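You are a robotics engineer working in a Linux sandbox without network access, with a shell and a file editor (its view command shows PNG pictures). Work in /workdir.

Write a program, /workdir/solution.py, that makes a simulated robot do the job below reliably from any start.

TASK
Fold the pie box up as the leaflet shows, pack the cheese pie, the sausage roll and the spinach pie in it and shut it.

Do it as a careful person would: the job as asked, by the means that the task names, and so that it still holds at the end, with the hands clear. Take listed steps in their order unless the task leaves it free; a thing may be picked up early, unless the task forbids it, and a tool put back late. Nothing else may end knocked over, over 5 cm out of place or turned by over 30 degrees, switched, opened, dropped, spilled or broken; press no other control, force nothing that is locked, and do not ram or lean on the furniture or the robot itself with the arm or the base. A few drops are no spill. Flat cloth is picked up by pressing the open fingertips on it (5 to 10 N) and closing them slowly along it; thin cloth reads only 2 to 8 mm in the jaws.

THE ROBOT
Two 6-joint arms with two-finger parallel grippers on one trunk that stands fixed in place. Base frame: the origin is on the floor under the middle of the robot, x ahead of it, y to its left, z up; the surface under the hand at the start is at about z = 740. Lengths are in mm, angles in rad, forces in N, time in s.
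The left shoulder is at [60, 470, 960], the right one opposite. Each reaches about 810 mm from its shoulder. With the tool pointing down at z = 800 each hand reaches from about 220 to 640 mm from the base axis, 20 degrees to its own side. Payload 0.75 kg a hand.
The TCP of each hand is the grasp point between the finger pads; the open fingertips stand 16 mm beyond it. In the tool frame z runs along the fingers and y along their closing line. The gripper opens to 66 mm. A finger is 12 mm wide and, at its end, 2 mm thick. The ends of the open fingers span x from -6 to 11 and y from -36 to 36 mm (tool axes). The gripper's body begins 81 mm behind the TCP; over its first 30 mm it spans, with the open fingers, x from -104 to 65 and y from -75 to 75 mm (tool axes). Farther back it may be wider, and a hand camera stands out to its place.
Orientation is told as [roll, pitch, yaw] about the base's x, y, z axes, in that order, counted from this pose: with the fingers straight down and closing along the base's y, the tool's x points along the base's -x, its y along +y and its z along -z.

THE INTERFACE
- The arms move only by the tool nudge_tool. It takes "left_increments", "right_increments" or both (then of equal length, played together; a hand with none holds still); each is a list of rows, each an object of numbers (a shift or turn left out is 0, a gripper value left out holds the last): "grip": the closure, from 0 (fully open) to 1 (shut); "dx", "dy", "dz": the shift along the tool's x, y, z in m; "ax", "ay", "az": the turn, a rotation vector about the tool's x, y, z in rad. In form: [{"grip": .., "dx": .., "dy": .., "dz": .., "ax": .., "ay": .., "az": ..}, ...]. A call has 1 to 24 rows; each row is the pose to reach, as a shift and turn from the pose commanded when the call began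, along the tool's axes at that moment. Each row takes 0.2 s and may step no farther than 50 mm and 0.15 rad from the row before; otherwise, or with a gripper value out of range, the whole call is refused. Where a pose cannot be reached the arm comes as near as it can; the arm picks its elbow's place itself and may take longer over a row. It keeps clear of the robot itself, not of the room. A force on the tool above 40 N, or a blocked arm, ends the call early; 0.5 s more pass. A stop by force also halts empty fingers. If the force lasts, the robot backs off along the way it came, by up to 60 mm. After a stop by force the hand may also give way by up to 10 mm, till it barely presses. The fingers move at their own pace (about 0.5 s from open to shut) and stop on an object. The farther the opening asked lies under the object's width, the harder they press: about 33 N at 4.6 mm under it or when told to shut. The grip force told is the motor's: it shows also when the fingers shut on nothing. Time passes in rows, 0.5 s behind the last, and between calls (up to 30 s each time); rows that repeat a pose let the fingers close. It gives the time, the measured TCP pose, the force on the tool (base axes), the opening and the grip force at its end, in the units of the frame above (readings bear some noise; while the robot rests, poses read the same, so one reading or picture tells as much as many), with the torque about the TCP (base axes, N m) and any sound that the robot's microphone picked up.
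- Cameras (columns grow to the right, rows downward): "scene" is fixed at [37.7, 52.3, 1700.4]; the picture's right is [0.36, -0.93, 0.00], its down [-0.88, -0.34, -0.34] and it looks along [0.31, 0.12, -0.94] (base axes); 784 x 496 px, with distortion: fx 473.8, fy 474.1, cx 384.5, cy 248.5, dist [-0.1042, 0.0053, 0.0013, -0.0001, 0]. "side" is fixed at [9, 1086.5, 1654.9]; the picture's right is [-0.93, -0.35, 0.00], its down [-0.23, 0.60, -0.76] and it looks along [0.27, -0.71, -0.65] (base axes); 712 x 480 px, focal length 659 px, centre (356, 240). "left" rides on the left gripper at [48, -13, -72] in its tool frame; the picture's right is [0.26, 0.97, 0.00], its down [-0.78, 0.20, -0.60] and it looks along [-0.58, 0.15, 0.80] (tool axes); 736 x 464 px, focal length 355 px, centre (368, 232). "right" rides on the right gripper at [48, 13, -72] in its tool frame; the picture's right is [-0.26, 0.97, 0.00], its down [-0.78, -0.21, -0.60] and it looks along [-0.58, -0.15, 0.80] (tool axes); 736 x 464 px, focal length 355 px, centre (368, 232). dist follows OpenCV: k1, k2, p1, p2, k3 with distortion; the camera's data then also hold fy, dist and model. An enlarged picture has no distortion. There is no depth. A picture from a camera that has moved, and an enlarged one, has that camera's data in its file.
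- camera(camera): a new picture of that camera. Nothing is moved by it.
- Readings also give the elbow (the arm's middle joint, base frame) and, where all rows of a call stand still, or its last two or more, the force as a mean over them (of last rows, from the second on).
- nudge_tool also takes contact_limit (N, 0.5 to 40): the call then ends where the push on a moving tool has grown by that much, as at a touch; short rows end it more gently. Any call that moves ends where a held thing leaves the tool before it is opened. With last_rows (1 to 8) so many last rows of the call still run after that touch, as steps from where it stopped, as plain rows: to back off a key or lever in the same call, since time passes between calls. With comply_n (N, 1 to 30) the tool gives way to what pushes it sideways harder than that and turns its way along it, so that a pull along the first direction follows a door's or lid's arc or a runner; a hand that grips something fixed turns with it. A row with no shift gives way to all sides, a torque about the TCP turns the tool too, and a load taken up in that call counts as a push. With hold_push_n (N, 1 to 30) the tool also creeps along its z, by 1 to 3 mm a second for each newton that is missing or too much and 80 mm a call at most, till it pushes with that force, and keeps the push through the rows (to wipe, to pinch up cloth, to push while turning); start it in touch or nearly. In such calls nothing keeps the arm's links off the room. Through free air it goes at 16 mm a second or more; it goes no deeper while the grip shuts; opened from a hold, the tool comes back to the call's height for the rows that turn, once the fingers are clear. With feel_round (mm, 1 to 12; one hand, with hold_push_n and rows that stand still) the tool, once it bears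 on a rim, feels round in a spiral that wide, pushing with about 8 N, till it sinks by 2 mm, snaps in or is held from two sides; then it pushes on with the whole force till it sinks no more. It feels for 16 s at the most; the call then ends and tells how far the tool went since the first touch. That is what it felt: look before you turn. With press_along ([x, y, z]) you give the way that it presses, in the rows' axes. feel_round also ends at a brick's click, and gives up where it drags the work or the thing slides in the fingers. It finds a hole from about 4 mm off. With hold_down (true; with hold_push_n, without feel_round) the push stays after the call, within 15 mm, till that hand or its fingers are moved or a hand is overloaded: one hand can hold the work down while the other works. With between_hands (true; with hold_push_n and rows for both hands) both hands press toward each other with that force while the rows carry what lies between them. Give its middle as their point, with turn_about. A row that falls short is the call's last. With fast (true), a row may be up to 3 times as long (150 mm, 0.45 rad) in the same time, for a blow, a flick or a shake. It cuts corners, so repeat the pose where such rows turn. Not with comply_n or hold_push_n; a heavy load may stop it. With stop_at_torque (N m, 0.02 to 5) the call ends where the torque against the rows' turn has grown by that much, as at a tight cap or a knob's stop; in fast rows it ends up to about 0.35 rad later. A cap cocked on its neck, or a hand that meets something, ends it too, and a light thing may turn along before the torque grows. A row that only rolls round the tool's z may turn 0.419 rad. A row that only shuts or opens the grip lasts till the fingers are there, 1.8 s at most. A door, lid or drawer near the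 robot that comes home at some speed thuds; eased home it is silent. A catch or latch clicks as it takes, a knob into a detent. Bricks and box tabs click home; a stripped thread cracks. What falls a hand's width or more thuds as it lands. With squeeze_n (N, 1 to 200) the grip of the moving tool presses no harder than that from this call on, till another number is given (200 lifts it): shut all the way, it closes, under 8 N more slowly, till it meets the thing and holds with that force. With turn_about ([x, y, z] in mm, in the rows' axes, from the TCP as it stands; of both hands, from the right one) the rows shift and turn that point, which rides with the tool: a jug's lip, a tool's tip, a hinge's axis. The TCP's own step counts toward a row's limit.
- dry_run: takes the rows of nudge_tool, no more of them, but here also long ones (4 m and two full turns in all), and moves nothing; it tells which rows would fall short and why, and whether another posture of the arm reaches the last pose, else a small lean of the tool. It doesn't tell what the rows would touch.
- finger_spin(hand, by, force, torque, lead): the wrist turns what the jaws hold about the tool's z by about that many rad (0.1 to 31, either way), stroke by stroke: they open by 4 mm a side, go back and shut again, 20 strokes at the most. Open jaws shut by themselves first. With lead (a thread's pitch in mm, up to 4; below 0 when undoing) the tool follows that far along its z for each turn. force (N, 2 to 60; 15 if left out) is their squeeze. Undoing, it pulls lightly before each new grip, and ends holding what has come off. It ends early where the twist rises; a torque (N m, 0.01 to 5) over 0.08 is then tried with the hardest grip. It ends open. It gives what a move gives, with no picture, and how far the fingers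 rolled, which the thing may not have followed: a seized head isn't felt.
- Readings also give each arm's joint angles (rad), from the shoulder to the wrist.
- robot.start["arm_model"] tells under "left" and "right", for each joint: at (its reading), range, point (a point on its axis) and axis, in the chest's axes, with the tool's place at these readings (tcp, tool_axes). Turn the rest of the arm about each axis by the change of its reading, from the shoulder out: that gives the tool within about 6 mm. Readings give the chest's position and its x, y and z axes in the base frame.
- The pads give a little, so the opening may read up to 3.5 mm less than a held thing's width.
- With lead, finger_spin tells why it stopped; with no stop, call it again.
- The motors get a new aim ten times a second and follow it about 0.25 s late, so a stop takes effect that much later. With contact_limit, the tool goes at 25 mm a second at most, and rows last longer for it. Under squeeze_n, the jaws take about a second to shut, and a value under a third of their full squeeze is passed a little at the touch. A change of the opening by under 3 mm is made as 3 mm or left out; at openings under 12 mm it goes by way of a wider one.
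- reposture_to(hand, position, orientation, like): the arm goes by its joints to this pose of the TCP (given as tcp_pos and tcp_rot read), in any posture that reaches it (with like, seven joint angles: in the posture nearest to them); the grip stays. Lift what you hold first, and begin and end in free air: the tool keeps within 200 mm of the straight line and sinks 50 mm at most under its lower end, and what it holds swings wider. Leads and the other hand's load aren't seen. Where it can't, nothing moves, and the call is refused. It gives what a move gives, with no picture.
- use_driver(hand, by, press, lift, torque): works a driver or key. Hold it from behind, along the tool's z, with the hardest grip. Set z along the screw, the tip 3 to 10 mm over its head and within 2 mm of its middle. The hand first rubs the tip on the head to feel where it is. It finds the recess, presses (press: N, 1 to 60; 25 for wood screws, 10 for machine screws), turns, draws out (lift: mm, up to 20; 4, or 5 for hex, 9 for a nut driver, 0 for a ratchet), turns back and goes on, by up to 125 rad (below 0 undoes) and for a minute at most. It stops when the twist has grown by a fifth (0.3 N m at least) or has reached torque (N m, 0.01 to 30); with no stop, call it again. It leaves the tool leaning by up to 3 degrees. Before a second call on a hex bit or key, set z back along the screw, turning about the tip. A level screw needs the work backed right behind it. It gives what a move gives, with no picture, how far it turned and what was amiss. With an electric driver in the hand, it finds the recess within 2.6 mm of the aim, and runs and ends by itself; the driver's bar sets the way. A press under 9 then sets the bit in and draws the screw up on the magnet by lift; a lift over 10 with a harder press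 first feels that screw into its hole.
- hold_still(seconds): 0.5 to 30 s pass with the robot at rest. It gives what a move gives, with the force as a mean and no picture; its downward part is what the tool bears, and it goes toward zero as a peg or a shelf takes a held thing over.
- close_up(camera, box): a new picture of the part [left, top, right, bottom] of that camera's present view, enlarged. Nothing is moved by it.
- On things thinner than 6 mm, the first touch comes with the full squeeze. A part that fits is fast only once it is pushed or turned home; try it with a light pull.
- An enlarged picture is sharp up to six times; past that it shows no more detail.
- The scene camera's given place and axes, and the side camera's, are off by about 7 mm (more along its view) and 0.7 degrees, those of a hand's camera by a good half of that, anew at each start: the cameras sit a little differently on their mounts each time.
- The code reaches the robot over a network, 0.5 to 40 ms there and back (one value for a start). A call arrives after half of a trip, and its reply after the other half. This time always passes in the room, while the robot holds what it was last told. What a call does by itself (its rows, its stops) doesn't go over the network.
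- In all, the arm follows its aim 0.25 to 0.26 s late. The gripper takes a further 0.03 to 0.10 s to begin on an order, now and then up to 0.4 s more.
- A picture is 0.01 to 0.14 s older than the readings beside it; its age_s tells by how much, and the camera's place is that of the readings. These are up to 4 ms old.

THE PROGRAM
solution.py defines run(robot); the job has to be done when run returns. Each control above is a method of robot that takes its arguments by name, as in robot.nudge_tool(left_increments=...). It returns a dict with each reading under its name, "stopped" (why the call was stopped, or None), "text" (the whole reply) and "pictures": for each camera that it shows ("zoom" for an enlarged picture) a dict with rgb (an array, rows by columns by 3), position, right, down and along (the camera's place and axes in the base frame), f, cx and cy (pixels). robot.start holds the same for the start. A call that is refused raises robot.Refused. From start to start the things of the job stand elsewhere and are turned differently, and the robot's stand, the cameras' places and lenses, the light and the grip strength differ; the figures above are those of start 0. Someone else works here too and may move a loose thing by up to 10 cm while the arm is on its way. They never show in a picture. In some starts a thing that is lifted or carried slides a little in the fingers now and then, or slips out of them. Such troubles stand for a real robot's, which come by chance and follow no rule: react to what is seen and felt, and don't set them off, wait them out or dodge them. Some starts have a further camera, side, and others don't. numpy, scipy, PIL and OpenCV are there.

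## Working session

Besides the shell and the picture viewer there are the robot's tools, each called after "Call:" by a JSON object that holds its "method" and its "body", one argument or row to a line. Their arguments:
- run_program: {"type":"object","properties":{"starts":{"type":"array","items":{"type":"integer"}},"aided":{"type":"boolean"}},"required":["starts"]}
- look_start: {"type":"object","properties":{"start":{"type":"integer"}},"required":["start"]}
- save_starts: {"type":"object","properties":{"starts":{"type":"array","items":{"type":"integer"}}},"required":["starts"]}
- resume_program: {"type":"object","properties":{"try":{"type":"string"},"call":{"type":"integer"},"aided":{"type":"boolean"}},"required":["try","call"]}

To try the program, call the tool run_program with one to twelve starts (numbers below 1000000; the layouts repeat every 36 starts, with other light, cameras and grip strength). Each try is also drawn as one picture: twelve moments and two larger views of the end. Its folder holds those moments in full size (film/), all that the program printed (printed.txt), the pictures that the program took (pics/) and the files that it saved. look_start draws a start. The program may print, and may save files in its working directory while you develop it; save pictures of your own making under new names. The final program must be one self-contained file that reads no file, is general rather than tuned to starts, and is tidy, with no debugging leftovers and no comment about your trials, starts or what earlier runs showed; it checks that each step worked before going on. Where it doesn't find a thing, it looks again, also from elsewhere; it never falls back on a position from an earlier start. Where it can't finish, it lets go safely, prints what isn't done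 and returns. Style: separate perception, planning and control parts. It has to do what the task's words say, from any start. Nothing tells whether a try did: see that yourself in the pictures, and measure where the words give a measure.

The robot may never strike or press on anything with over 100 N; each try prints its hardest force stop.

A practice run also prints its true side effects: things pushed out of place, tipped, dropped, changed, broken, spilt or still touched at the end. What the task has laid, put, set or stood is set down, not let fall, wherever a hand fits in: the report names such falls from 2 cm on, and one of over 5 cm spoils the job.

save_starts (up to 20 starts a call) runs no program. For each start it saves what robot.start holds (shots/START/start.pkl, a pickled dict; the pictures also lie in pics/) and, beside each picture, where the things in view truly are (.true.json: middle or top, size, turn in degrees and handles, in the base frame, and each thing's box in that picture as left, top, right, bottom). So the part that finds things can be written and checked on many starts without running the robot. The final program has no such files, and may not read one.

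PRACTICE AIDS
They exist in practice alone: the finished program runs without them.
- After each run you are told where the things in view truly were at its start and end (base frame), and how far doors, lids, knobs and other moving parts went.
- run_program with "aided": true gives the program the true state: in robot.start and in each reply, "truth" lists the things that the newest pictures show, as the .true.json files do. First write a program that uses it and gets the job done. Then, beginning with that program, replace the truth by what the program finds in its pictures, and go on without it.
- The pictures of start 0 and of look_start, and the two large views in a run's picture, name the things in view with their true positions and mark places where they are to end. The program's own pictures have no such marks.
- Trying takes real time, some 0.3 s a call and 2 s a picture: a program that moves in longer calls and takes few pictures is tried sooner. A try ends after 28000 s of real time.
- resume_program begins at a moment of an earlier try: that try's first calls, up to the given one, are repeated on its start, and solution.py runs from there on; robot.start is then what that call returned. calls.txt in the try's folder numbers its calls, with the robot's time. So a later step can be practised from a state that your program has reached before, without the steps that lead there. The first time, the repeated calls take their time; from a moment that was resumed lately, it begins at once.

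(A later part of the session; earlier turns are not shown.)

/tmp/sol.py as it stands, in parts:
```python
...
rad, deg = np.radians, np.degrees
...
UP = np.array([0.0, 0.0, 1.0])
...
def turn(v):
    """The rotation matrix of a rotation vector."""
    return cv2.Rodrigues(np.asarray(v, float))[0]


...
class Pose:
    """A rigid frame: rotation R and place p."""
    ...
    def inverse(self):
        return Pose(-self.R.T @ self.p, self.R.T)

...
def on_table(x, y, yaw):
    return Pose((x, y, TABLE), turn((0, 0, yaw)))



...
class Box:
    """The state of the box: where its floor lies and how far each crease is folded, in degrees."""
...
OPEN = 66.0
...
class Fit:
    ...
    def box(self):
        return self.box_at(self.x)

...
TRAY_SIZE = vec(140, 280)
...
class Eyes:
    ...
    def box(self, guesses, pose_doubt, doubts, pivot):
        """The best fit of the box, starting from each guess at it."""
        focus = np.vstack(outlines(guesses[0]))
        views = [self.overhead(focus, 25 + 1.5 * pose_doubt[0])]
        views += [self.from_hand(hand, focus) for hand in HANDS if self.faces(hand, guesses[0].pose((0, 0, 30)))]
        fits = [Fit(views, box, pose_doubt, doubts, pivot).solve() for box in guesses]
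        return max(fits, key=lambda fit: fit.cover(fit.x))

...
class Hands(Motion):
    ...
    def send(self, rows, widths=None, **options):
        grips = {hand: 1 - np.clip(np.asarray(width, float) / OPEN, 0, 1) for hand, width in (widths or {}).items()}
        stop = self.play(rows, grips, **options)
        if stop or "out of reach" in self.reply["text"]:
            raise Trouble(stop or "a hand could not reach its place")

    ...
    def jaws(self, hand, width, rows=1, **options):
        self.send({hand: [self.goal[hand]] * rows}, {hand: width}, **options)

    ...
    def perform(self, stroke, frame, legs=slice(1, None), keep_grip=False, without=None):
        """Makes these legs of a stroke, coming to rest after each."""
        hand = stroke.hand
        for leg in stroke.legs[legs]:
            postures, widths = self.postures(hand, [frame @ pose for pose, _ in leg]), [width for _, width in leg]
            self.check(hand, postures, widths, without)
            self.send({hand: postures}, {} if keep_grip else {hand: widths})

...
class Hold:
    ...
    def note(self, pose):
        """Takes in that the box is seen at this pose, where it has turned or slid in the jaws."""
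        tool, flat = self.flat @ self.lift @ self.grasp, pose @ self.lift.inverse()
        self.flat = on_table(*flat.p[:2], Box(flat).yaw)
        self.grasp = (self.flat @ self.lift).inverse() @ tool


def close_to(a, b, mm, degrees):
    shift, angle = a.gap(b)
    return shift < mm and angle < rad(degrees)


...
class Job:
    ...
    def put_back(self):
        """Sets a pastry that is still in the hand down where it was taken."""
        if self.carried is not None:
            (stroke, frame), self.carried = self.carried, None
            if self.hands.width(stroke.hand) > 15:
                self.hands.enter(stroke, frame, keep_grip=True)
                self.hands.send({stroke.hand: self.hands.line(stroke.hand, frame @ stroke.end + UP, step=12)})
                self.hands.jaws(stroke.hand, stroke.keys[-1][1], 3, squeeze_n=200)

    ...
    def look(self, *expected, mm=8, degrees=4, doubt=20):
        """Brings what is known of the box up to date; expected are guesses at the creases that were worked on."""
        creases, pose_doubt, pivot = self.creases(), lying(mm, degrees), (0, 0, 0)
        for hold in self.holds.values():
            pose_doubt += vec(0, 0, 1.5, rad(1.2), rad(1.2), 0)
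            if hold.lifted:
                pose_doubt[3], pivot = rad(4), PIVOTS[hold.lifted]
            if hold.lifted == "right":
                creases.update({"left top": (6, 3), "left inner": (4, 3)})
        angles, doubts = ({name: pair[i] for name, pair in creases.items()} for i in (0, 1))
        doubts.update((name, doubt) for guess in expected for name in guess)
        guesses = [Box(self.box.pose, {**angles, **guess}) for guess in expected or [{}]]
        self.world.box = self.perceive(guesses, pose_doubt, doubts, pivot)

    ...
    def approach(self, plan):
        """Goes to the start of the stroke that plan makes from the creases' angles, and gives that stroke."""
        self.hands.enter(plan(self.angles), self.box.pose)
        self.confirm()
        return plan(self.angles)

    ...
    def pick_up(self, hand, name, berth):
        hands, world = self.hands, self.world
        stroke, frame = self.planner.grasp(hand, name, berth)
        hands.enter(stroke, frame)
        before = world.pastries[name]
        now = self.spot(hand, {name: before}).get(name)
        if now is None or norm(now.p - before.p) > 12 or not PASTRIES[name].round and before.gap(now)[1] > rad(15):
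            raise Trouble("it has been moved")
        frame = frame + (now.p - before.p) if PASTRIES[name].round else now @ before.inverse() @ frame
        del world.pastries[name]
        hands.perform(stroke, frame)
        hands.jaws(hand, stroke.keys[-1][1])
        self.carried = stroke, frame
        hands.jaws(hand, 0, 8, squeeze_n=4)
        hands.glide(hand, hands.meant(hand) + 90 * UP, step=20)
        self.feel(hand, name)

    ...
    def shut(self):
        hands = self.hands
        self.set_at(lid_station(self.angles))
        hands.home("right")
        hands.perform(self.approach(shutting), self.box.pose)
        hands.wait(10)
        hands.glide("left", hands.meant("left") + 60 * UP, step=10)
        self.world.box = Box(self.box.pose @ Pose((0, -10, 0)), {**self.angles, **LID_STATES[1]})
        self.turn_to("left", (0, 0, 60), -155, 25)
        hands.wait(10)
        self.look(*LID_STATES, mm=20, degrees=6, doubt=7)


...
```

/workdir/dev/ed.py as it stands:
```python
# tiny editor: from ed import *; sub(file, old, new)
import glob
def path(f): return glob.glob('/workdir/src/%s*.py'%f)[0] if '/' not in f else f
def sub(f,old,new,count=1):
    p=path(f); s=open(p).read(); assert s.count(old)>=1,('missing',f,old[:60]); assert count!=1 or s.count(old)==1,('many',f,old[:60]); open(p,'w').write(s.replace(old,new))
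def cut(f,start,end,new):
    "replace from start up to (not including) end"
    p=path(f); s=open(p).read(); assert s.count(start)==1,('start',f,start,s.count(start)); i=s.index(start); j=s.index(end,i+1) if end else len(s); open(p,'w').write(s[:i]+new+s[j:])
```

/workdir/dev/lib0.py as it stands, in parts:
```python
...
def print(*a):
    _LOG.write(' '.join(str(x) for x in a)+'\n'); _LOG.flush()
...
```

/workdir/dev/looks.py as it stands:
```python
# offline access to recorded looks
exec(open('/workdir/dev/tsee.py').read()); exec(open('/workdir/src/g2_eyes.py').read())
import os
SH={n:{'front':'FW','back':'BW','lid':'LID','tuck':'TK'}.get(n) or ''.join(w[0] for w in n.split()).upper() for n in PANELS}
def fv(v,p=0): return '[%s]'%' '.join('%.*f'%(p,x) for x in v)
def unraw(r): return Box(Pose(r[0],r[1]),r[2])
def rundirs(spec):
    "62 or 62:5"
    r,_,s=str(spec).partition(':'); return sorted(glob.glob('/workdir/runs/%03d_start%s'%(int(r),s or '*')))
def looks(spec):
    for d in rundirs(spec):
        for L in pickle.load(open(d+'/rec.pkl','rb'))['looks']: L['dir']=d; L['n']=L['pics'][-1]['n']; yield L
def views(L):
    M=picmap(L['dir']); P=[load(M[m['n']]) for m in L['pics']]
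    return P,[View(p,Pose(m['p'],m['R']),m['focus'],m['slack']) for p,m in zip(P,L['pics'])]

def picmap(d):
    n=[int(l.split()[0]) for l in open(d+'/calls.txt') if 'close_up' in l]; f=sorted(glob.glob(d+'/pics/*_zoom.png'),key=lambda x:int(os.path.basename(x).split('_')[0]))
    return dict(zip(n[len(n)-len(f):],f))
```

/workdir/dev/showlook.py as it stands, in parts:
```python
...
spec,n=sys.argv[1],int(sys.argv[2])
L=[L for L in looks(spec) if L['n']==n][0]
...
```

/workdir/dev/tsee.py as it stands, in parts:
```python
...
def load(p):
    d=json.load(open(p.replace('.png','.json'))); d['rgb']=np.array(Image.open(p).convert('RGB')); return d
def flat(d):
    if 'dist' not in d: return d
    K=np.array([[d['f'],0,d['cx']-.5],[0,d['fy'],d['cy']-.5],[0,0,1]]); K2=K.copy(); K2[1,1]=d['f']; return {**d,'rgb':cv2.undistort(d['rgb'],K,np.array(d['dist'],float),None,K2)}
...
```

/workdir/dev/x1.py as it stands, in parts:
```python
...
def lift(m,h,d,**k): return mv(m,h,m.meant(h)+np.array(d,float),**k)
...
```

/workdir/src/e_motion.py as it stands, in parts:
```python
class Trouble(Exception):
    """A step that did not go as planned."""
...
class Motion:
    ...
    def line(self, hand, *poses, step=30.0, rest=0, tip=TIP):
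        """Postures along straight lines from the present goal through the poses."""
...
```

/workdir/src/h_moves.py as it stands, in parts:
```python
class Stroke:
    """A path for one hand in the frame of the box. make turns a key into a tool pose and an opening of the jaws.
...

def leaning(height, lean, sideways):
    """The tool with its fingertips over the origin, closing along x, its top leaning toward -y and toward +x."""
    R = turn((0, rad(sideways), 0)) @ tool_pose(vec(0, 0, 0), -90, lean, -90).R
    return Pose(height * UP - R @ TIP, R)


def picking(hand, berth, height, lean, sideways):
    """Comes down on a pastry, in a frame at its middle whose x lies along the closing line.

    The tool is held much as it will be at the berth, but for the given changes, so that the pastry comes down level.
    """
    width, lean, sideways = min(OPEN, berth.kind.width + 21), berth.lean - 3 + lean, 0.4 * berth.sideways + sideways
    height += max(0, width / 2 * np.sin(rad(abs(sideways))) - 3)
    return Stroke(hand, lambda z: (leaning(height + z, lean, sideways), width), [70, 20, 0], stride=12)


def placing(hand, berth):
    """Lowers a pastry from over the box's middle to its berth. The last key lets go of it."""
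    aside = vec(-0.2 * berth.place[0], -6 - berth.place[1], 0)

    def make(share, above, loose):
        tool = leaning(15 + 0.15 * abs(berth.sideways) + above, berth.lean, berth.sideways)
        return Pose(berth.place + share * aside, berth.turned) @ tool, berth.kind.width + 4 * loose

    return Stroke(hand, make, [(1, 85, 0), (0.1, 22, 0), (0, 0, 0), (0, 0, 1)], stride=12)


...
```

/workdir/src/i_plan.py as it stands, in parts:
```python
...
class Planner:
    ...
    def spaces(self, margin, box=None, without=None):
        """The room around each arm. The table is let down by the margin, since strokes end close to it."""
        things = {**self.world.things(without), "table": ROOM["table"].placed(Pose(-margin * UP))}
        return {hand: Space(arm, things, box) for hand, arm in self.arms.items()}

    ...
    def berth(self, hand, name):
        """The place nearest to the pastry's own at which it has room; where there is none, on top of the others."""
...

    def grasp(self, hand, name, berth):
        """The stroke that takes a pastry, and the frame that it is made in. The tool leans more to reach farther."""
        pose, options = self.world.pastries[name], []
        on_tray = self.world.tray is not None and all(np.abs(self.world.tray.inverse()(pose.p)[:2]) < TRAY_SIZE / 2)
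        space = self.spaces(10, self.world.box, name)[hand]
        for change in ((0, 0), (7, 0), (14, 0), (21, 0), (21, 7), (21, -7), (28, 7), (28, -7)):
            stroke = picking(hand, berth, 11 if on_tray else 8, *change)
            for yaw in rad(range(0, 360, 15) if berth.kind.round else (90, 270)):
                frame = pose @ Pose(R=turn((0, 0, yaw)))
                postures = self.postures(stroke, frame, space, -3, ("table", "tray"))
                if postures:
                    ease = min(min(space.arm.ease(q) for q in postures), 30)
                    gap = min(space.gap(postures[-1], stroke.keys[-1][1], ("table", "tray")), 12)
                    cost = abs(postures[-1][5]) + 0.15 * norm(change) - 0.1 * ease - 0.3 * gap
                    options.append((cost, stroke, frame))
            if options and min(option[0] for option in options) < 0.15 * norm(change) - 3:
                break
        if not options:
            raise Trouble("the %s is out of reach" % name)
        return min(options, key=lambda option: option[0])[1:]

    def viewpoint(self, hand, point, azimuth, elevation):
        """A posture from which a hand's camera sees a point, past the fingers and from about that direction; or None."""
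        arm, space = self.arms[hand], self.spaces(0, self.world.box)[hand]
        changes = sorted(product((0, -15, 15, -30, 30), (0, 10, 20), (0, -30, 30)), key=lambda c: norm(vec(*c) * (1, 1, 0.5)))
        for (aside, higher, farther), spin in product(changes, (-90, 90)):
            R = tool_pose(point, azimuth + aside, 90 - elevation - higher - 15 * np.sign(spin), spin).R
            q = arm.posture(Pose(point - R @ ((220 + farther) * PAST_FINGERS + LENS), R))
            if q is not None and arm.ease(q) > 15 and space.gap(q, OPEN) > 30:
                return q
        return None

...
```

```bash
cd /workdir && cat dev/showlook.py | head -40; python3 -c "
import pickle;print(len(pickle.load(open('runs/072_start16/rec.pkl','rb'))['looks']))"; cat src/f_see.py
```

```text
import sys
exec(open('/workdir/dev/looks.py').read())
spec,n=sys.argv[1],int(sys.argv[2])
L=[L for L in looks(spec) if L['n']==n][0]
P,V=views(L); ims=[]
for p,v in zip(P,V):
    im=p['rgb'][...,::-1].copy()
    for key,col in (('got',(0,0,255)),('truth',(0,255,0))):
        if key=='truth' and len(sys.argv)<4: continue
        if not L[key]: continue
        e=Edges(unraw(L[key]),v)
        for px,o in zip(v.project(e.points),e.outer): cv2.circle(im,tuple(np.int32(px)),1,col if o else (255,0,0),-1)
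    ims.append(cv2.resize(im,None,fx=700/im.shape[1],fy=700/im.shape[1],interpolation=cv2.INTER_AREA))
H=max(i.shape[0] for i in ims); ims=[np.vstack([i,np.zeros((H-i.shape[0],700,3),np.uint8)]) for i in ims]
while len(ims)%2 and len(ims)>1: ims.append(ims[0]*0)
cv2.imwrite('/tmp/look.png',np.vstack([np.hstack(ims[i:i+2]) for i in range(0,len(ims),2)]))
19


CARD_WARMTH = 0.35


class View:
    """A picture without distortion and the pose of its camera, with what it shows of card, of shading and of the arms.

    Card is told from the grey table and the black arms by its warm colour. The colour cast and the brightness are
    taken from the part of the picture around the focus points.
    """

    def __init__(self, picture, pose, focus, slack=0.0):
        self.pose, self.slack, self.f = pose, slack, picture["f"]
        self.centre = vec(picture["cx"], picture["cy"]) - 0.5
        rgb = cv2.GaussianBlur(picture["rgb"].astype(np.float32), (0, 0), 0.8) + 6
        self.size = np.array(rgb.shape[1::-1])
        self.light = np.log(rgb.mean(2))
        self.scale = norm(np.mean(focus, 0) - pose.p) / self.f
        warmth = np.log(rgb[..., 0] / rgb[..., 2])
        pixels = self.project(focus)
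        x0, y0 = np.clip(pixels.min(0) - 25, 0, self.size - 120).astype(int)
        x1, y1 = np.clip(pixels.max(0) + 25, (x0 + 120, y0 + 120), self.size).astype(int)
        near, light = warmth[y0:y1:3, x0:x1:3], self.light[y0:y1:3, x0:x1:3]
        grey = near < np.percentile(near, 10) + 0.14
        self.card = (warmth - np.median(near[grey])) / CARD_WARMTH
        gold = 2 * np.log(rgb[..., 1] / rgb[..., 2])
        self.baked = (gold - np.median(gold[y0:y1:3, x0:x1:3][grey])) / CARD_WARMTH
        dark = (self.light < np.percentile(light, 80) - 0.8) & (self.card < 0.55)
        hidden = cv2.morphologyEx(dark.astype(np.uint8), cv2.MORPH_OPEN, self.disc(3))
        self.hidden = cv2.dilate(cv2.morphologyEx(hidden, cv2.MORPH_CLOSE, self.disc(8)), self.disc(3))
        self.shrink = max(1, round(1.6 / self.scale))
        self.vote = np.clip((self.card - 0.5) / 0.3, -1, 1) * (1 - self.hidden) * (self.card < 1.7)
        self.coarse_vote = self.shrunk(self.vote)

    def shrunk(self, layer):
        columns, rows = self.size // self.shrink
        part = layer[:rows * self.shrink, :columns * self.shrink].astype(np.float32)
        return cv2.resize(part, (columns, rows), interpolation=cv2.INTER_AREA)

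    def disc(self, mm):
        side = 2 * max(1, round(mm / self.scale / 2)) + 1
        return cv2.getStructuringElement(cv2.MORPH_ELLIPSE, (side, side))

    def project(self, points):
        local = (np.asarray(points, float) - self.pose.p) @ self.pose.R
        return local[..., :2] / np.maximum(local[..., 2:], 8) * self.f + self.centre

    @staticmethod
    def sample(layer, pixels, outside=0):
        return cv2.remap(layer, pixels.astype(np.float32), None, cv2.INTER_LINEAR, borderValue=outside)

    def mask(self, shapes, shrink=1):
        """Where the convex hulls of these sets of points lie in the picture."""
        mask = np.zeros(self.size[::-1] // shrink, np.uint8)
        for shape in shapes:
            pixels = np.clip((self.project(shape) + 0.5) / shrink - 0.5, -2000, 2000)
            cv2.fillConvexPoly(mask, cv2.convexHull(np.int32(pixels * 16)), 1, shift=4)
        return mask

    def cover(self, shapes, votes):
        """The sum of a shrunk layer over these shapes, in square mm."""
        mask = self.mask(shapes, self.shrink)
        return cv2.mean(votes, mask)[0] * cv2.countNonZero(mask) * (self.scale * self.shrink) ** 2

    def from_above(self, layer, low, high, z, grid):
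        """A layer as it lies on the level z between two corners; rows run along x and columns along y."""
        x, y = np.meshgrid(*(np.arange(a, b, grid) for a, b in zip(low, high)), indexing="ij")
        smooth = cv2.GaussianBlur(layer.astype(np.float32), (0, 0), max(0.3, 0.4 * grid / self.scale))
        return cv2.remap(smooth, self.project(np.dstack([x, y, np.full(x.shape, z)])).astype(np.float32), None,
                         cv2.INTER_LINEAR, borderMode=cv2.BORDER_REPLICATE)


def blank_map():
    """For each square millimetre of the flat blank, the number of the panel that covers it."""
    chart = np.full((600, 600), -1, np.int16)
    for number, panel in enumerate(PANELS.values()):
        cv2.fillPoly(chart, [np.int32((panel.corners[:, 1::-1] + 299.5) * 16)], number, shift=4)
    return chart


BLANK_MAP = blank_map()
RIM = np.vstack([panel.rim for panel in PANELS.values()])
RIM_NORMALS = np.vstack([panel.normals for panel in PANELS.values()])
RIM_OWNERS = np.concatenate([[number] * len(panel.rim) for number, panel in enumerate(PANELS.values())])


class Edges:
    """The points of the box's edges that a view should show, each with the way out of its panel across the sight."""

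    def __init__(self, box, view, every=1):
        frames = list(box.frames().values())
        self.R, self.p = np.array([f.R for f in frames]), np.array([f.p for f in frames])
        self.eye, owners = view.pose.p, RIM_OWNERS[::every]
        R = self.R[owners]
        points = np.einsum("nij,nj->ni", R, RIM[::every]) + self.p[owners]
        outward, up = np.einsum("nij,nj->ni", R, RIM_NORMALS[::every]), R[:, :, 2]
        rays = points - self.eye
        ranges = np.linalg.norm(rays, axis=1)
        across = np.cross(np.cross(up, outward), rays / ranges[:, None])
        length = np.linalg.norm(across, axis=1)
        across *= (np.sign((across * outward).sum(1)) / np.maximum(length, 1e-6))[:, None]
        points += up * np.sign((across * up).sum(1))[:, None]
        pixels = view.project(points)
        keep = (length > 0.3) & (rays @ view.pose.R[:, 2] > 30) & ((pixels > 4) & (pixels < view.size - 5)).all(1)
        points, across, owners, up, ranges = (a[keep] for a in (points, across, owners, up, ranges))
        beyond = (self.hits(points + 2.5 * across) - 1) * ranges
        before = (self.hits(points - 0.7 * across) - 1) * ranges
        beyond[owners, np.arange(len(owners))] = before[owners, np.arange(len(owners))] = np.inf
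        flush = (np.abs(beyond) < 8) & (np.abs(self.R[:, :, 2] @ up.T) > 0.93)
        keep = (before.min(0) > -3) & (beyond.min(0) > -6) & ~flush.any(0)
        self.outer = np.isinf(beyond.min(0))[keep]
        self.points, self.across, self.owners = points[keep], across[keep], owners[keep]

    def hits(self, targets):
        """For each panel and target, the share of the way from the eye to the target at which the panel is met."""
        eye = np.einsum("kji,kj->ki", self.R, self.eye - self.p)[:, None]
        rays = (targets - self.eye) @ self.R
        shares = (1 - eye[..., 2]) / np.where(rays[..., 2] == 0, 1e-9, rays[..., 2])
        cells = np.clip(eye[..., :2] + shares[..., None] * rays[..., :2] + 300, 0, 599).astype(int)
        met = BLANK_MAP[cells[..., 0], cells[..., 1]] == np.arange(len(PANELS))[:, None]
        return np.where(met & (shares > 0), shares, np.inf)

    def responses(self, view, reach):
        """Offsets across the edges, how much each looks like the edge (0 to 1), and which points are not hidden."""
        step = max(0.4, 0.65 * view.scale)
        count = int(np.ceil(reach / step)) + 6
        offsets = np.arange(-count, count + 1) * step
        if not len(self.points):
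            return offsets[6:-6], np.zeros((0, len(offsets) - 12)), np.zeros(0, bool)
        start = view.project(self.points)
        pixels = start[:, None] + (view.project(self.points + self.across) - start)[:, None] * offsets[:, None]
        card, light = np.clip(view.sample(view.card, pixels), 0, 1.15), view.sample(view.light, pixels)
        hidden = view.sample(view.hidden, pixels, 1)[:, 6:-6] > 0
        outline = card[:, 4:-8] - card[:, 8:-4]
        shading = np.abs(light[:, 5:-7] - light[:, 7:-5] - (light[:, :-12] - light[:, 12:]) / 6)
        strength = np.where(self.outer[:, None], np.maximum(outline, 0), shading / (shading + 0.08))
        return offsets[6:-6], strength * ~hidden, ~hidden[:, hidden.shape[1] // 2]


def outlines(box):
    return [frame(PANELS[name].corners) for name, frame in box.frames().items()]


def hanging_on(name):
    """The numbers of a panel and of all that hang on it."""
    names = {name}
    for other, panel in PANELS.items():
        if panel.parent in names:
            names.add(other)
    return [number for number, other in enumerate(PANELS) if other in names]


def climb(score, x, strides):
    """Changes one unknown at a time by its stride, for as long as the score grows."""
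    best = score(x)
    for _ in range(8):
        before = best
        for i, stride in strides.items():
            for change in (stride, -stride):
                trial = x + change * np.eye(len(x))[i]
                value = score(trial)
                if value > best:
                    best, x = value, trial
                    break
        if best == before:
            break
    return x


class Fit:
    """Fits the box to views. Its pose may be off by so many mm and by so many rad about a point of its own, the pivot;
    each crease may be off by so many degrees."""

    def __init__(self, views, box, pose_doubt, doubts, pivot=(0, 0, 0)):
        self.views, self.prior, self.pivot = views, box, box.pose(pivot)
        self.names = [name for name in PANELS if doubts.get(name)]
        shifts = [view.slack for view in views for _ in range(3)]
        self.doubt = np.maximum(np.r_[pose_doubt, [doubts[name] for name in self.names], shifts], 1e-6)
        self.x = np.zeros(len(self.doubt))
        self.creases = {name: 6 + i for i, name in enumerate(self.names)}
        self.covariance, self.matched, self.missed = np.diag(self.doubt ** 2), 0, 0

    def box_at(self, x, view=None):
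        """The box for these unknowns; for a view, moved by as much as that view's camera is off."""
        pose = Pose(self.pivot + x[:3], turn(x[3:6])) @ (self.prior.pose + -self.pivot)
        if view is not None:
            pose += x[self.shift_of(view)]
        return Box(pose, {**self.prior.angles, **{n: self.prior.angles[n] + x[i] for n, i in self.creases.items()}})

    def shift_of(self, view):
        first = 6 + len(self.names) + 3 * self.views.index(view)
        return slice(first, first + 3)

    @property
    def box(self):
        return self.box_at(self.x)

    @property
    def agreement(self):
        """The share of the outline in view that is found where it should be."""
        return self.matched / (self.matched + self.missed + 3)

    def spread(self, name):
        """How far the crease's angle is still in doubt."""
        return float(np.sqrt(self.covariance[self.creases[name], self.creases[name]]))

    def cover(self, x):
        shapes = outlines(self.box_at(x))
        return sum(view.cover(shapes, view.coarse_vote) for view in self.views) - 25 * np.sum((x / self.doubt) ** 2)

    def shading(self, x):
        score = 0.0
        for view in self.views:
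            edges = Edges(self.box_at(x, view), view, 2)
            _, strength, clear = edges.responses(view, 1.5)
            score += np.sum((strength.max(1, initial=0) - 0.35)[clear])
        return score

    def climb(self, indices, steps):
        lever = np.r_[1, 1, 1, 150, 150, 150, [rad(150) if name in ("back", "lid") else rad(70) for name in self.names]]
        for step in steps:
            self.x = climb(self.cover, self.x, {i: step / lever[i] for i in indices if step / lever[i] < 2 * self.doubt[i]})

    def scan(self, name, edges=True):
        """Tries a crease at all angles that it may have."""
        i, angle = self.creases[name], self.prior.angles[name]
        step = 1.5 if name in ("back", "lid", "front") and edges else 3.0
        best = -np.inf, self.x
        for change in np.arange(max(-2.5 * self.doubt[i], -6 - angle), min(2.5 * self.doubt[i], 140 - angle), step):
            x = self.x.copy()
            x[i] = change
            best = max(best, (self.cover(x) / 40 + (self.shading(x) if edges else 0), x), key=lambda pair: pair[0])
        self.x = best[1]

    def slopes(self, edges, view):
        """How far each edge point moves across the sight with each unknown."""
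        J = np.zeros((len(edges.points), len(self.x)))
        J[:, :3] = J[:, self.shift_of(view)] = edges.across
        J[:, 3:6] = np.cross(edges.points - self.pivot - self.x[:3], edges.across)
        for name, i in self.creases.items():
            number, panel = list(PANELS).index(name), PANELS[name]
            frame = Pose(edges.p[number], edges.R[number])
            moved = np.cross(frame.R @ panel.axis, edges.points - frame(panel.pivot))
            J[:, i] = (moved * edges.across).sum(1) * rad(1) * np.isin(edges.owners, hanging_on(name))
        return J

    def refine(self, reaches, without=()):
        """Draws the box's edges to the nearest edges in the views, searching ever less far."""
        skipped = [number for name in without for number in hanging_on(name)]
        for reach in reaches:
            rows, self.matched, self.missed = [], 0, 0
            for view in self.views:
                edges = Edges(self.box_at(self.x, view), view)
                offsets, strength, clear = edges.responses(view, reach)
                clear &= ~np.isin(edges.owners, skipped)
                strength = strength * np.exp(-0.5 * (offsets / reach) ** 2)
                peak = strength.max(1, initial=0)
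                hill = np.maximum(strength - 0.6 * peak[:, None], 0)
                hill *= np.abs(offsets - offsets[strength.argmax(1)][:, None]) < 3.5 * (offsets[1] - offsets[0])
                found = hill @ offsets / (hill.sum(1) + 1e-9)
                good = clear & (peak > 0.3)
                weight = np.where(edges.outer, 1.0, 0.25) / max(1.0, view.scale / 0.7) ** 2
                rows.append(np.c_[self.slopes(edges, view), found, weight][good])
                self.matched += int(np.sum(good & edges.outer))
                self.missed += int(np.sum(clear & ~good & edges.outer))
            rows = np.vstack(rows)
            J, found, step = rows[:, :-2] * self.doubt, rows[:, -2], np.zeros(len(self.x))
            for _ in range(4):
                weight = rows[:, -1] / (1 + ((found - J @ step) / (0.3 * reach)) ** 2)
                scaled = np.linalg.inv((J.T * weight) @ J + np.eye(len(step)))
                step = scaled @ (J.T @ (weight * found) - self.x / self.doubt)
            self.x, self.covariance = self.x + step * self.doubt, scaled * np.outer(self.doubt, self.doubt)

    def solve(self):
        moving = [i for i in range(6 + len(self.names)) if self.doubt[i] > 1e-5]
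        unsure = [name for name, i in self.creases.items() if self.doubt[i] >= 8]
        self.climb([i for i in moving if i < 6], (32, 16, 8))
        for name in unsure:
            self.scan(name, edges=False)
        self.climb(moving, (8, 4, 2))
        small = [name for name in unsure if name not in ("back", "front")]
        if small:
            self.refine((5, 3), without=small)
        for name in small:
            self.scan(name)
        self.refine((5, 4, 3, 2.5, 2, 2))
        return self


def lying(mm, degrees):
    """The doubt about the pose of a box that lies on the table."""
    return vec(mm, mm, 0, 0, 0, rad(degrees))


def floating(mm, degrees):
    return vec(mm, mm, mm, *[rad(degrees)] * 3)


def find_box(views, angles, doubts):
    """Searches the whole table for a box with its creases at about these angles."""
    view, low, high = views[0], (200, -350), (620, 560)
    mass = cv2.GaussianBlur(np.maximum(view.from_above(view.vote, low, high, TABLE + 10, 10), 0), (0, 0), 7)
    middle = np.add(low, 10 * np.array(np.unravel_index(mass.argmax(), mass.shape)))
    own_middle = np.mean([shape.mean(0) for shape in outlines(Box(Pose(), angles))], 0)
    fits = []
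    for yaw in rad(np.arange(0, 360, 20)):
        pose = on_table(*(middle - (turn((0, 0, yaw)) @ own_middle)[:2]), yaw)
        fits.append(Fit(views, Box(pose, angles), lying(100, 40), doubts))
        fits[-1].climb((0, 1), (30, 15))
    best = sorted(fits, key=lambda fit: -fit.cover(fit.x))[:4]
    return max((fit.solve() for fit in best), key=lambda fit: fit.matched - fit.missed)
```

```bash
cd /workdir && cat dev/looks.py | head -50; cat src/g2_eyes.py; python3 dev/showlook.py 72:16 505 t
```

```text
# offline access to recorded looks
exec(open('/workdir/dev/tsee.py').read()); exec(open('/workdir/src/g2_eyes.py').read())
import os
SH={n:{'front':'FW','back':'BW','lid':'LID','tuck':'TK'}.get(n) or ''.join(w[0] for w in n.split()).upper() for n in PANELS}
def fv(v,p=0): return '[%s]'%' '.join('%.*f'%(p,x) for x in v)
def unraw(r): return Box(Pose(r[0],r[1]),r[2])
def rundirs(spec):
    "62 or 62:5"
    r,_,s=str(spec).partition(':'); return sorted(glob.glob('/workdir/runs/%03d_start%s'%(int(r),s or '*')))
def looks(spec):
    for d in rundirs(spec):
        for L in pickle.load(open(d+'/rec.pkl','rb'))['looks']: L['dir']=d; L['n']=L['pics'][-1]['n']; yield L
def views(L):
    M=picmap(L['dir']); P=[load(M[m['n']]) for m in L['pics']]
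    return P,[View(p,Pose(m['p'],m['R']),m['focus'],m['slack']) for p,m in zip(P,L['pics'])]

def picmap(d):
    n=[int(l.split()[0]) for l in open(d+'/calls.txt') if 'close_up' in l]; f=sorted(glob.glob(d+'/pics/*_zoom.png'),key=lambda x:int(os.path.basename(x).split('_')[0]))
    return dict(zip(n[len(n)-len(f):],f))


def camera_pose(picture):
    return Pose(picture["position"], nearest_rotation(np.array([picture[key] for key in ("right", "down", "along")]).T))


class Eyes:
    """Takes the pictures and finds the things in them."""

    def __init__(self, motion):
        self.motion, self.arms = motion, motion.arms
        self.pictures = dict(motion.robot.start["pictures"])
        for name in ("scene",) + HANDS:
            if name not in self.pictures:
                self.pictures[name] = motion.robot.camera(camera=name)["pictures"][name]
        self.scene = camera_pose(self.pictures["scene"])

    def enlarged(self, camera, box=None):
        height, width = self.pictures[camera]["rgb"].shape[:2]
        reply = self.motion.robot.close_up(camera=camera, box=[int(edge) for edge in box or (0, 0, width, height)])
        return reply["pictures"]["zoom"]

    def overhead(self, focus, margin=40):
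        """The scene camera's view of some points."""
        picture = self.pictures["scene"]
        local = self.scene.inverse()(focus)
        pixels = local[:, :2] / local[:, 2:] * picture["f"] + (picture["cx"], picture["cy"])
        size = np.array(picture["rgb"].shape[1::-1])
        low, high = pixels.min(0), pixels.max(0)
        half = size / 2 * min(1.0, np.max((high - low + 2 * margin * picture["f"] / local[:, 2].mean()) / size))
        middle = np.clip((low + high) / 2, half, size - half)
        return View(self.enlarged("scene", [*(middle - half), *(middle + half)]), self.scene, focus, 0.7)

    def lens(self, hand, picture):
        """Where a picture says that a hand's camera sits on the tool."""
        return self.arms[hand].nominal(self.arms[hand].q).inverse() @ camera_pose(picture)

    def from_hand(self, hand, focus, slack=1.5):
        arm, picture = self.arms[hand], self.enlarged(hand)
        view = View(picture, arm.pose() @ self.lens(hand, picture) @ arm.mount, focus, slack)
        view.lens = self.lens(hand, picture)
        return view

    def faces(self, hand, point):
        """Whether a point is near and before a hand's camera."""
        local = self.arms[hand].pose().inverse()(point) - LENS
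        return norm(local) < 380 and unit(local) @ vec(-0.58, 0, 0.81) > 0.6

    def table(self):
        corners = [(x, y, TABLE) for x in (200, 720) for y in (-450, 550)]
        return self.overhead(np.array(corners, float))

    def box(self, guesses, pose_doubt, doubts, pivot):
        """The best fit of the box, starting from each guess at it."""
        focus = np.vstack(outlines(guesses[0]))
        views = [self.overhead(focus, 25 + 1.5 * pose_doubt[0])]
        views += [self.from_hand(hand, focus) for hand in HANDS if self.faces(hand, guesses[0].pose((0, 0, 30)))]
        fits = [Fit(views, box, pose_doubt, doubts, pivot).solve() for box in guesses]
        return max(fits, key=lambda fit: fit.cover(fit.x))

    def sight_blank(self, hand, box):
        """What a hand's camera makes of the flat blank, for calibrating; None if it isn't seen well."""
        view = self.from_hand(hand, np.vstack(outlines(box)), 0)
        fit = Fit([view], box, floating(25, 5), {}).solve()
        if fit.agreement < 0.75 or fit.matched < 50:
            return None
        return self.arms[hand].q.copy(), view.lens, Sighting(fit, 0.9)Traceback (most recent call last):
  File "/workdir/dev/showlook.py", line 5, in <module>
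    P,V=views(L); ims=[]
        ~~~~~^^^
  File "<string>", line 14, in views
KeyError: 504
```

View /tmp/look.png

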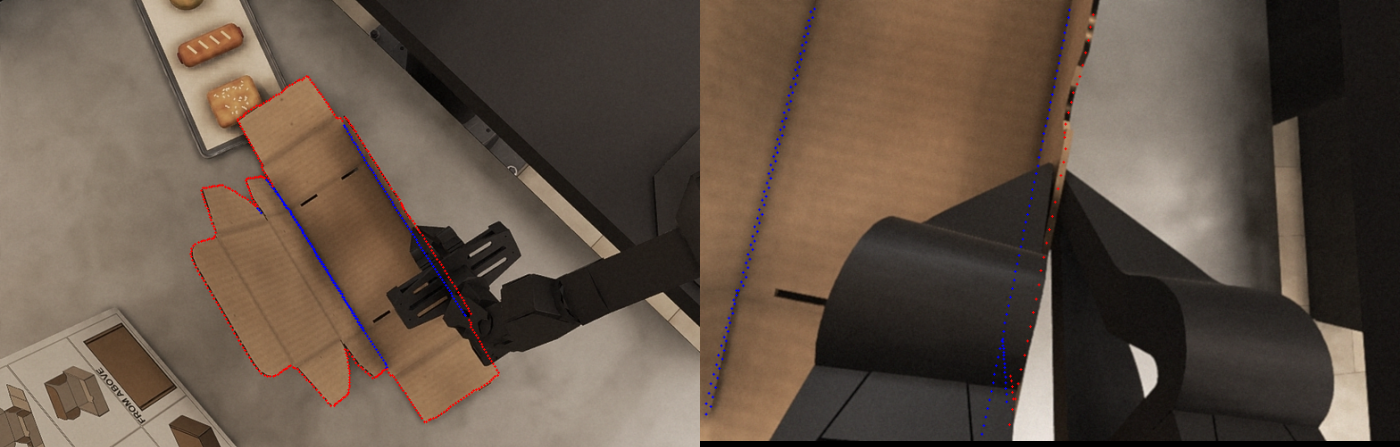

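```bash
cd /workdir && python3 - <<'E'
import sys; sys.path.insert(0,'dev')
from ed import *
sub('dev/looks.py','''    return dict(zip(n[len(n)-len(f):],f))''','''    M=dict(zip(n[len(n)-len(f):],f)); want=[m['n'] for L in pickle.load(open(d+'/rec.pkl','rb'))['looks'] for m in L['pics']]
    o=max(range(6),key=lambda o:sum(w+o in M for w in want)); return {k-o:v for k,v in M.items()}''')
E
python3 dev/showlook.py 72:16 505
```

```text
(no output)
```

View /tmp/look.png

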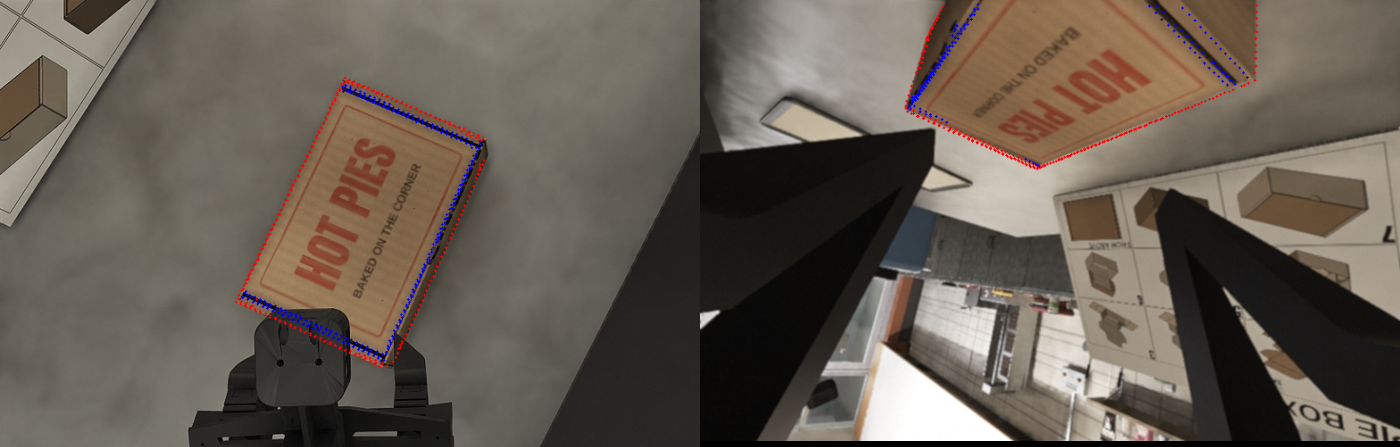

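```bash
cd /workdir && python3 - <<'E'
import sys; sys.path.insert(0,'dev')
from ed import *
cut('h_','def picking(','def placing(','''def picking(hand, height, lean):
    """Comes down on a pastry, in a frame at its middle whose x lies along the closing line."""
    return Stroke(hand, lambda z: (leaning(height + z, lean), OPEN), [70, 20, 0], stride=12)


''')
sub('h_','def leaning(height, lean, sideways):','def leaning(height, lean, sideways=0):')
cut('i_','    def grasp(self','    def viewpoint(','''    def grasp(self, hand, name, berth):
        """The stroke that takes a pastry, and the frame that it is made in.

        The tool leans as it will at the berth, so that the pastry comes down level, or more where it has to reach far.
        """
        pose, options = self.world.pastries[name], []
        on_tray = self.world.tray is not None and all(np.abs(self.world.tray.inverse()(pose.p)[:2]) < TRAY_SIZE / 2)
        space = self.spaces(10, self.world.box, name)[hand]
        for more in range(0, 36, 7):
            stroke = picking(hand, 11 if on_tray else 8, berth.lean - 3 + more)
            for yaw in rad(range(0, 360, 15) if berth.kind.round else (90, 270)):
                frame = pose @ Pose(R=turn((0, 0, yaw)))
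                postures = self.postures(stroke, frame, space, -3, ("table", "tray"))
                if postures:
                    ease = min(min(space.arm.ease(q) for q in postures), 30)
                    gap = min(space.gap(postures[-1], OPEN, ("table", "tray")), 12)
                    options.append((abs(postures[-1][5]) + 0.15 * more - 0.1 * ease - 0.3 * gap, stroke, frame))
            if options and min(option[0] for option in options) < 0.15 * more - 3:
                break
        if not options:
            raise Trouble("the %s is out of reach" % name)
        return min(options, key=lambda option: option[0])[1:]

''')
sub('k_','''        hands.jaws(hand, stroke.keys[-1][1])
        self.carried''','''        hands.jaws(hand, OPEN)
        self.carried''')
sub('k_','''self.hands.jaws(stroke.hand, stroke.keys[-1][1], 3, squeeze_n=200)''','''self.hands.jaws(stroke.hand, OPEN, 3, squeeze_n=200)''')
sub('k_','''        guesses = [Box(self.box.pose, {**angles, **guess}) for guess in expected or [{}]]
''','''        pose = self.box.pose if self.holds else laid_flat(self.box.pose)
        guesses = [Box(pose, {**angles, **guess}) for guess in expected or [{}]]
''')
sub('k_','''        tool, flat = self.flat @ self.lift @ self.grasp, pose @ self.lift.inverse()
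        self.flat = on_table(*flat.p[:2], Box(flat).yaw)
''','''        tool = self.flat @ self.lift @ self.grasp
        self.flat = laid_flat(pose @ self.lift.inverse())
''')
sub('k_','''def close_to(a, b''','''def laid_flat(pose):
    return on_table(*pose.p[:2], Box(pose).yaw)


def close_to(a, b''')
sub('k_','''        hands.perform(self.approach(shutting), self.box.pose)
''','''        hands.perform(self.approach(shutting), self.box.pose)
        hands.send({"left": [hands.goal["left"]] * 7}, hold_push_n=3, press=-UP)
''')
E
cat src/e_motion.py; cat dev/fake2.py | head -90
```

```text
class Trouble(Exception):
    """A step that did not go as planned."""


STIFFNESS = 2.0


class Motion:
    """Moves the arms along paths of true tool poses, making up for the joints' sag and friction."""

    def __init__(self, robot):
        self.robot = robot
        self.arms = {h: Arm(h, robot.start) for h in HANDS}
        self.clicks = 0
        self.read(robot.start)
        self.aim, self.goal, self.way, self.sure = {}, {}, {}, {}
        for hand in HANDS:
            self.forget(hand)
            self.sure[hand] = False

    def read(self, reply):
        self.reply = reply
        self.clicks += reply["text"].count("click")
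        for hand, arm in self.arms.items():
            arm.q = arm.refined(np.array(reply[hand + "_joint angles"])[JOINTS], reply[hand + "_tcp_pos"])
        return reply

    def forget(self, hand):
        """Takes the arm's command to be where the arm is."""
        arm = self.arms[hand]
        self.aim[hand], self.goal[hand], self.way[hand] = arm.nominal(arm.q), arm.q.copy(), np.zeros(6)
        self.sure[hand] = False

    def pose(self, hand):
        return self.arms[hand].pose()

    def meant(self, hand):
        """The pose that the hand was last sent to."""
        return self.arms[hand].pose(self.goal[hand])

    def force(self, hand):
        return np.array(self.reply[hand + "_contact_force"], float)

    def width(self, hand):
        return self.reply[hand + "_width"]

    def postures(self, hand, poses, tip=TIP, slack=0.06, seed=None):
        arm, result = self.arms[hand], [self.goal[hand] if seed is None else seed]
        for pose in poses:
            q = arm.solve(pose, result[-1], tip, slack)
            if q is None:
                raise Trouble("the %s hand cannot reach %s" % (hand, np.round(pose.p)))
            result.append(q)
        return result[1:]

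    def command(self, hand, q):
        """The pose to command so that the arm goes on to the posture."""
        arm = self.arms[hand]
        self.way[hand] = np.clip(self.way[hand] + (q - self.goal[hand]) / 0.004, -1, 1)
        self.goal[hand] = q
        low, high = arm.limits.T
        return arm.nominal(np.clip(q - arm.lag(q, self.way[hand]), low + 0.005, high - 0.005))

    def play(self, rows, grip=None, press=None, **options):
        """Plays rows of joint postures, {hand: [q]}; tells why the call was stopped, if it was."""
        count = max(len(r) for r in rows.values())
        for first in range(0, count, 24):
            request, played = {}, {}
            for hand, postures in rows.items():
                played[hand] = [(self.goal[hand], self.aim[hand])]
                for i in range(first, min(first + 24, count)):
                    q = postures[min(i, len(postures) - 1)]
                    played[hand].append((q, self.within_step(played[hand][-1][1], self.command(hand, q))))
                closures = np.broadcast_to((grip or {}).get(hand), count)[first:]
                request[hand + "_increments"] = [self.row(hand, pose, closure)
                                                 for (_, pose), closure in zip(played[hand][1:], closures)]
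                if press is not None:
                    options["press_along"] = (self.aim[hand].R.T @ press).tolist()
            reply = self.read(self.robot.nudge_tool(**request, **options))
            self.follow(played, press, options.get("hold_push_n", 0))
            if reply["stopped"]:
                return reply["stopped"]
        return None

    def follow(self, played, press, push):
        """Works out where the last call has left the commands."""
        stop = self.reply["stopped"] or ""
        on_line = "lies on the row's line" in stop
        for hand, arm in self.arms.items():
            if "force" in stop and not on_line or hand + " hand out of reach" in self.reply["text"]:
                self.forget(hand)
            elif hand in played:
                now = arm.nominal(arm.q)
                self.aim[hand] = played[hand][-1][1]
                if stop:
                    marks = [pose for _, pose in played[hand]]
                    between = [a.toward(b, s) for a, b in zip(marks, marks[1:]) for s in np.linspace(0, 1, 9)]
                    self.aim[hand] = min(between, key=lambda pose: norm(pose.p - now.p))
                    self.goal[hand], self.sure[hand] = arm.q.copy(), False
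                if press is not None:
                    crept = press * ((now.p - arm.nominal(self.goal[hand]).p) @ press)
                    self.aim[hand] += crept + press * push / STIFFNESS
                    q = arm.solve(self.meant(hand) + crept, self.goal[hand], slack=0.3)
                    self.goal[hand], self.sure[hand] = arm.q.copy() if q is None else q, False

    @staticmethod
    def within_step(start, pose):
        shift, angle = start.gap(pose)
        return start.toward(pose, min(1.0, 49 / max(shift, 1e-9), 0.147 / max(angle, 1e-9)))

    def row(self, hand, pose, grip):
        step = self.aim[hand].inverse() @ pose
        values = np.r_[step.p / 1000, turn_vector(step.R)]
        row = {key: float(v) for key, v in zip(("dx", "dy", "dz", "ax", "ay", "az"), values)}
        if grip is not None:
            row["grip"] = float(grip)
        return row

    def regain(self, hand):
        """In free air: sets the command anew in absolute terms, once it is no longer known exactly."""
        if not self.sure[hand]:
            self.reposture(hand, self.goal[hand])

    def reposture(self, hand, q):
        pose = self.command(hand, q)
        angles = Rotation.from_matrix(pose.R @ FINGERS_DOWN).as_euler("xyz")
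        self.read(self.robot.reposture_to(hand=hand, position=pose.p.tolist(), orientation=angles.tolist(),
                                          like=np.insert(q, 2, 0).tolist()))
        self.aim[hand], self.sure[hand] = pose, True

    def line(self, hand, *poses, step=30.0, rest=0, tip=TIP):
        """Postures along straight lines from the present goal through the poses."""
        path, start = [], self.meant(hand)
        for pose in poses:
            shift, angle = start.gap(pose)
            count = max(1, int(np.ceil(max(shift / step, angle / 0.12))))
            path += [start.toward(pose, (i + 1) / count) for i in range(count)]
            start = pose
        return self.postures(hand, path + [start] * rest, tip)

    def swing(self, hand, *goals):
        """Postures along straight lines in joint space."""
        arm, path = self.arms[hand], []
        start = self.goal[hand]
        for goal in goals:
            marks = [arm.nominal(start + (goal - start) * s) for s in np.linspace(0, 1, 13)]
            gaps = np.array([a.gap(b) for a, b in zip(marks, marks[1:])])
            effort = np.r_[0, np.cumsum(np.maximum(gaps[:, 0] / 38, gaps[:, 1] / 0.125) + 1e-6)]
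            count = int(np.ceil(effort[-1]))
            shares = np.interp(np.linspace(0, effort[-1], count + 1)[1:], effort, np.linspace(0, 1, 13))
            path += [start + (goal - start) * s for s in shares]
            start = goal
        return path

    def move(self, hand, *poses, step=30.0, rest=0, grip=None, **options):
        return self.play({hand: self.line(hand, *poses, step=step, rest=rest)}, {hand: grip}, **options)

    def wait(self, seconds):
        self.read(self.robot.hold_still(seconds=seconds))
# kinematic stand-in, beliefs taken as true: python3 dev/fake2.py 0 1 2 ...
import sys,os,pickle,json,glob,time,subprocess
subprocess.run(['/workdir/mk','final','out=/tmp/sol.py']); exec(open('/tmp/sol.py').read())
np.set_printoptions(precision=1,suppress=True)
class Fake:
    class Refused(Exception): pass
    def __init__(s,st):
        s.st=st; s.A={h:Arm(h,st) for h in HANDS}; s.q={h:s.A[h].home.copy() for h in HANDS}; s.w={h:66 for h in HANDS}; s.t=0; s.F={h:np.zeros(3) for h in HANDS}; s.obj=0
        [setattr(a,'comfort',lambda q,a=a:a.limits.T) for a in s.A.values()]; s.cmd={h:s.A[h].nominal(s.q[h]-s.A[h].lag(s.q[h],0)) for h in HANDS}; s.start={**st,**s.rep()}; s.start['pictures']=st['pictures']
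    def rep(s,text=''):
        r={'time_s':s.t,'stopped':None,'text':text+' click'*(s.w['left']<1 and s.w['right']<1)}
        for h in HANDS: r.update({h+'_joint angles':np.insert(s.q[h],2,0).tolist(),h+'_tcp_pos':s.A[h].nominal(s.q[h]).p,h+'_width':s.w[h],h+'_contact_force':s.F[h],h+'_finger_force':0})
        return r
    def to(s,h,P):
        q=s.A[h].solve(P,s.q[h],slack=.02)
        if q is None: return h+' hand out of reach'
        q=q+s.A[h].lag(q,0); s.cmd[h]=P
        A=s.A[h]; tip=min((vec(2,y*s.w[h]/2,16) for y in(-1,1)),key=lambda t:A.nominal(q)(t)[2]); p=A.nominal(q)(tip); s.F[h]=np.zeros(3)
        if p[2]<TABLE+1:
            an=A.nominal(s.q[h])(tip); an[2]=TABLE+1; C=np.stack([A.nominal(A.loaded(q,e,tip))(tip)-p for e in np.eye(3)],1)
            for _ in range(60):
                F=np.linalg.solve(C,an-p)
                if norm(F[:2])<=1.3*F[2]: break
                an[:2]-=0.7*unit(F[:2])
            q=A.loaded(q,F,tip); s.F[h]=F
        s.q[h]=q; return ''
    def nudge_tool(s,hold_push_n=None,**k):
        t=''
        for h in HANDS:
            c=s.cmd[h]
            for r in k.get(h+'_increments',[]):
                t+=s.to(h,c@Pose([1000*r[x] for x in('dx','dy','dz')],turn([r[x] for x in('ax','ay','az')]))); s.w[h]=66*(1-r['grip']) if 'grip' in r else s.w[h]
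            if hold_push_n and h+'_increments' in k:
                P=s.A[h].nominal(s.q[h]); z=min(P((2,y*s.w[h]/2,16))[2] for y in(-1,1))
                if z<TABLE+22: s.to(h,s.cmd[h]+vec(0,0,TABLE+2-z))
        s.t+=0.5+0.2*len(k.get('left_increments') or k['right_increments']); return s.rep(t)
    def reposture_to(s,hand,position,orientation,like=None): s.t+=.7; s.q[hand]=np.array(like)[JOINTS]; return s.rep(s.to(hand,Pose(position,Rotation.from_euler('xyz',orientation).as_matrix()@FINGERS_DOWN)))
    def hold_still(s,seconds): s.t+=seconds; return s.rep()
import traceback
class J(Job):
    TRIES=2
    def survey(s):
        w=s.world; w.box,w.tray,w.leaflet,pies=s.lay; w.pastries=dict(pies); reach=np.vstack(outlines(s.box)); w.near_edge=reach[:,0].min()
        w.leaflet=w.leaflet@Pose((max(0,w.leaflet.inverse()(reach)[:,0].max()+4),0,0)); s.surveyed=True; s.o=[]; w.table_end=on_table(0,TRAY.placed(w.tray).points[:,1].min(),0)
        for h in HANDS:
            n=len(list(s.planner.viewpoints(h)))
            if n<5: s.o.append('views %s %d'%(h,n))
    def perceive(s,g,*a): box=g[0]; return box.but({'back':79}) if box.angles['back']==84 else box
    def find_pastry(s,n): return s.box.pose.inverse()@s.world.pastries[n]
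    def spot(s,h,poses): return poses
    def feel(s,*a): pass
    def turn_to(s,hand,point,azimuth,elevation):
        if s.planner.viewpoint(hand,s.box.pose(point),deg(s.box.yaw)+azimuth,elevation) is None: s.o.append('no views %s'%(point,))
        super().turn_to(hand,point,azimuth,elevation)
    def attempt(s,name,step,creases):
        t=time.time()
        def g():
            try: step()
            except Exception as e: s.o.append('\n   !! %s: %s %s\n  '%(name,e,'<'.join(f.name for f in traceback.extract_tb(e.__traceback__)[:0:-1]))); raise
        b=s.box; super().attempt(name,g,creases)
        if b is None or not close_to(b.pose,s.box.pose,3,1): f=s.holds.get('left') or s.holds.get('right'); p=f.flat if f else s.box.pose; s.o.append('%s(%d,%d,%d)'%(''.join(w[0] for w in name.split() if w!='the'),*p.p[:2],round(deg(Box(p).yaw))))
        if time.time()-t>6: s.o.append('[%.0fs]'%(time.time()-t))
def synth(n):
    r=np.random.default_rng(n); U=r.uniform
    while True:
        b=Box(on_table(U(295,402),U(230,325) if n%2 else U(15,230),rad(U(-130,-55)))); x,y=b.pose.p[:2]
        t=on_table(U(350,515),y-U(330,440),U(-3.14,3.14)); l=on_table(x+U(280,345),y+U(-70,70),rad(U(-3,3)))
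        g=Solids({'t':TRAY.placed(t)}).gaps(Solids({k:v.placed(b.pose) for k,v in bulk({}).items()})).min()
        if g>0 and TRAY.placed(t).points[:,0].min()>x-150 and TRAY.placed(t).points[:,0].max()<l.p[0]-10: break
    return b,t,l,{k:t@Pose((0,d,0)) for k,d in (('cheese pie',-88),('sausage roll',0),('spinach pie',88))}
def layout(n):
    if n>=100: return synth(n)
    t=json.load(open(glob.glob('/workdir/shots/%d/pics/*scene.true.json'%n)[0])); t=t if isinstance(t,list) else t.get('things',t); o={x['name']:x for x in t}
    P=lambda k:on_table(*o[k]['centre'][:2],rad(o[k]['yaw'])); tr=json.load(open('/workdir/dev/trays.json'))[n]; lf=json.load(open('/workdir/dev/leaflets.json'))[n]
    return Box(P('pie box')),on_table(*tr[:2],rad(tr[2])),on_table(*lf[:2],rad(lf[2])),{k:P(k) for k in PASTRIES}
print_=print
if __name__=='__main__':
  for n in map(int,sys.argv[1:]):
    print=lambda *a:None
    j=J(Fake(pickle.load(open('/workdir/shots/%d/start.pkl'%(n%20),'rb')))); j.lay=layout(n); t=time.time(); j.run()
    if os.environ.get('R'):
        for a in ({'lid':0,'tuck':64,'left wing':80},{'lid':48,'tuck':64},{'lid':75,'tuck':98}): j.world.box=Box(j.box.pose+vec(-20,0,0),{**j.angles,**a}); j.run()
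    print_(n,'y%.0f ty%.0f'%(j.lay[0].pose.p[1],TRAY.placed(j.lay[1]).points[:,1].max()),*(j.o if os.environ.get('V') else [x for x in j.o if '!!' in x or '[' in x or 'views' in x]),'t%.0f cpu%.0f'%(j.hands.reply['time_s'],time.time()-t),flush=True)
```

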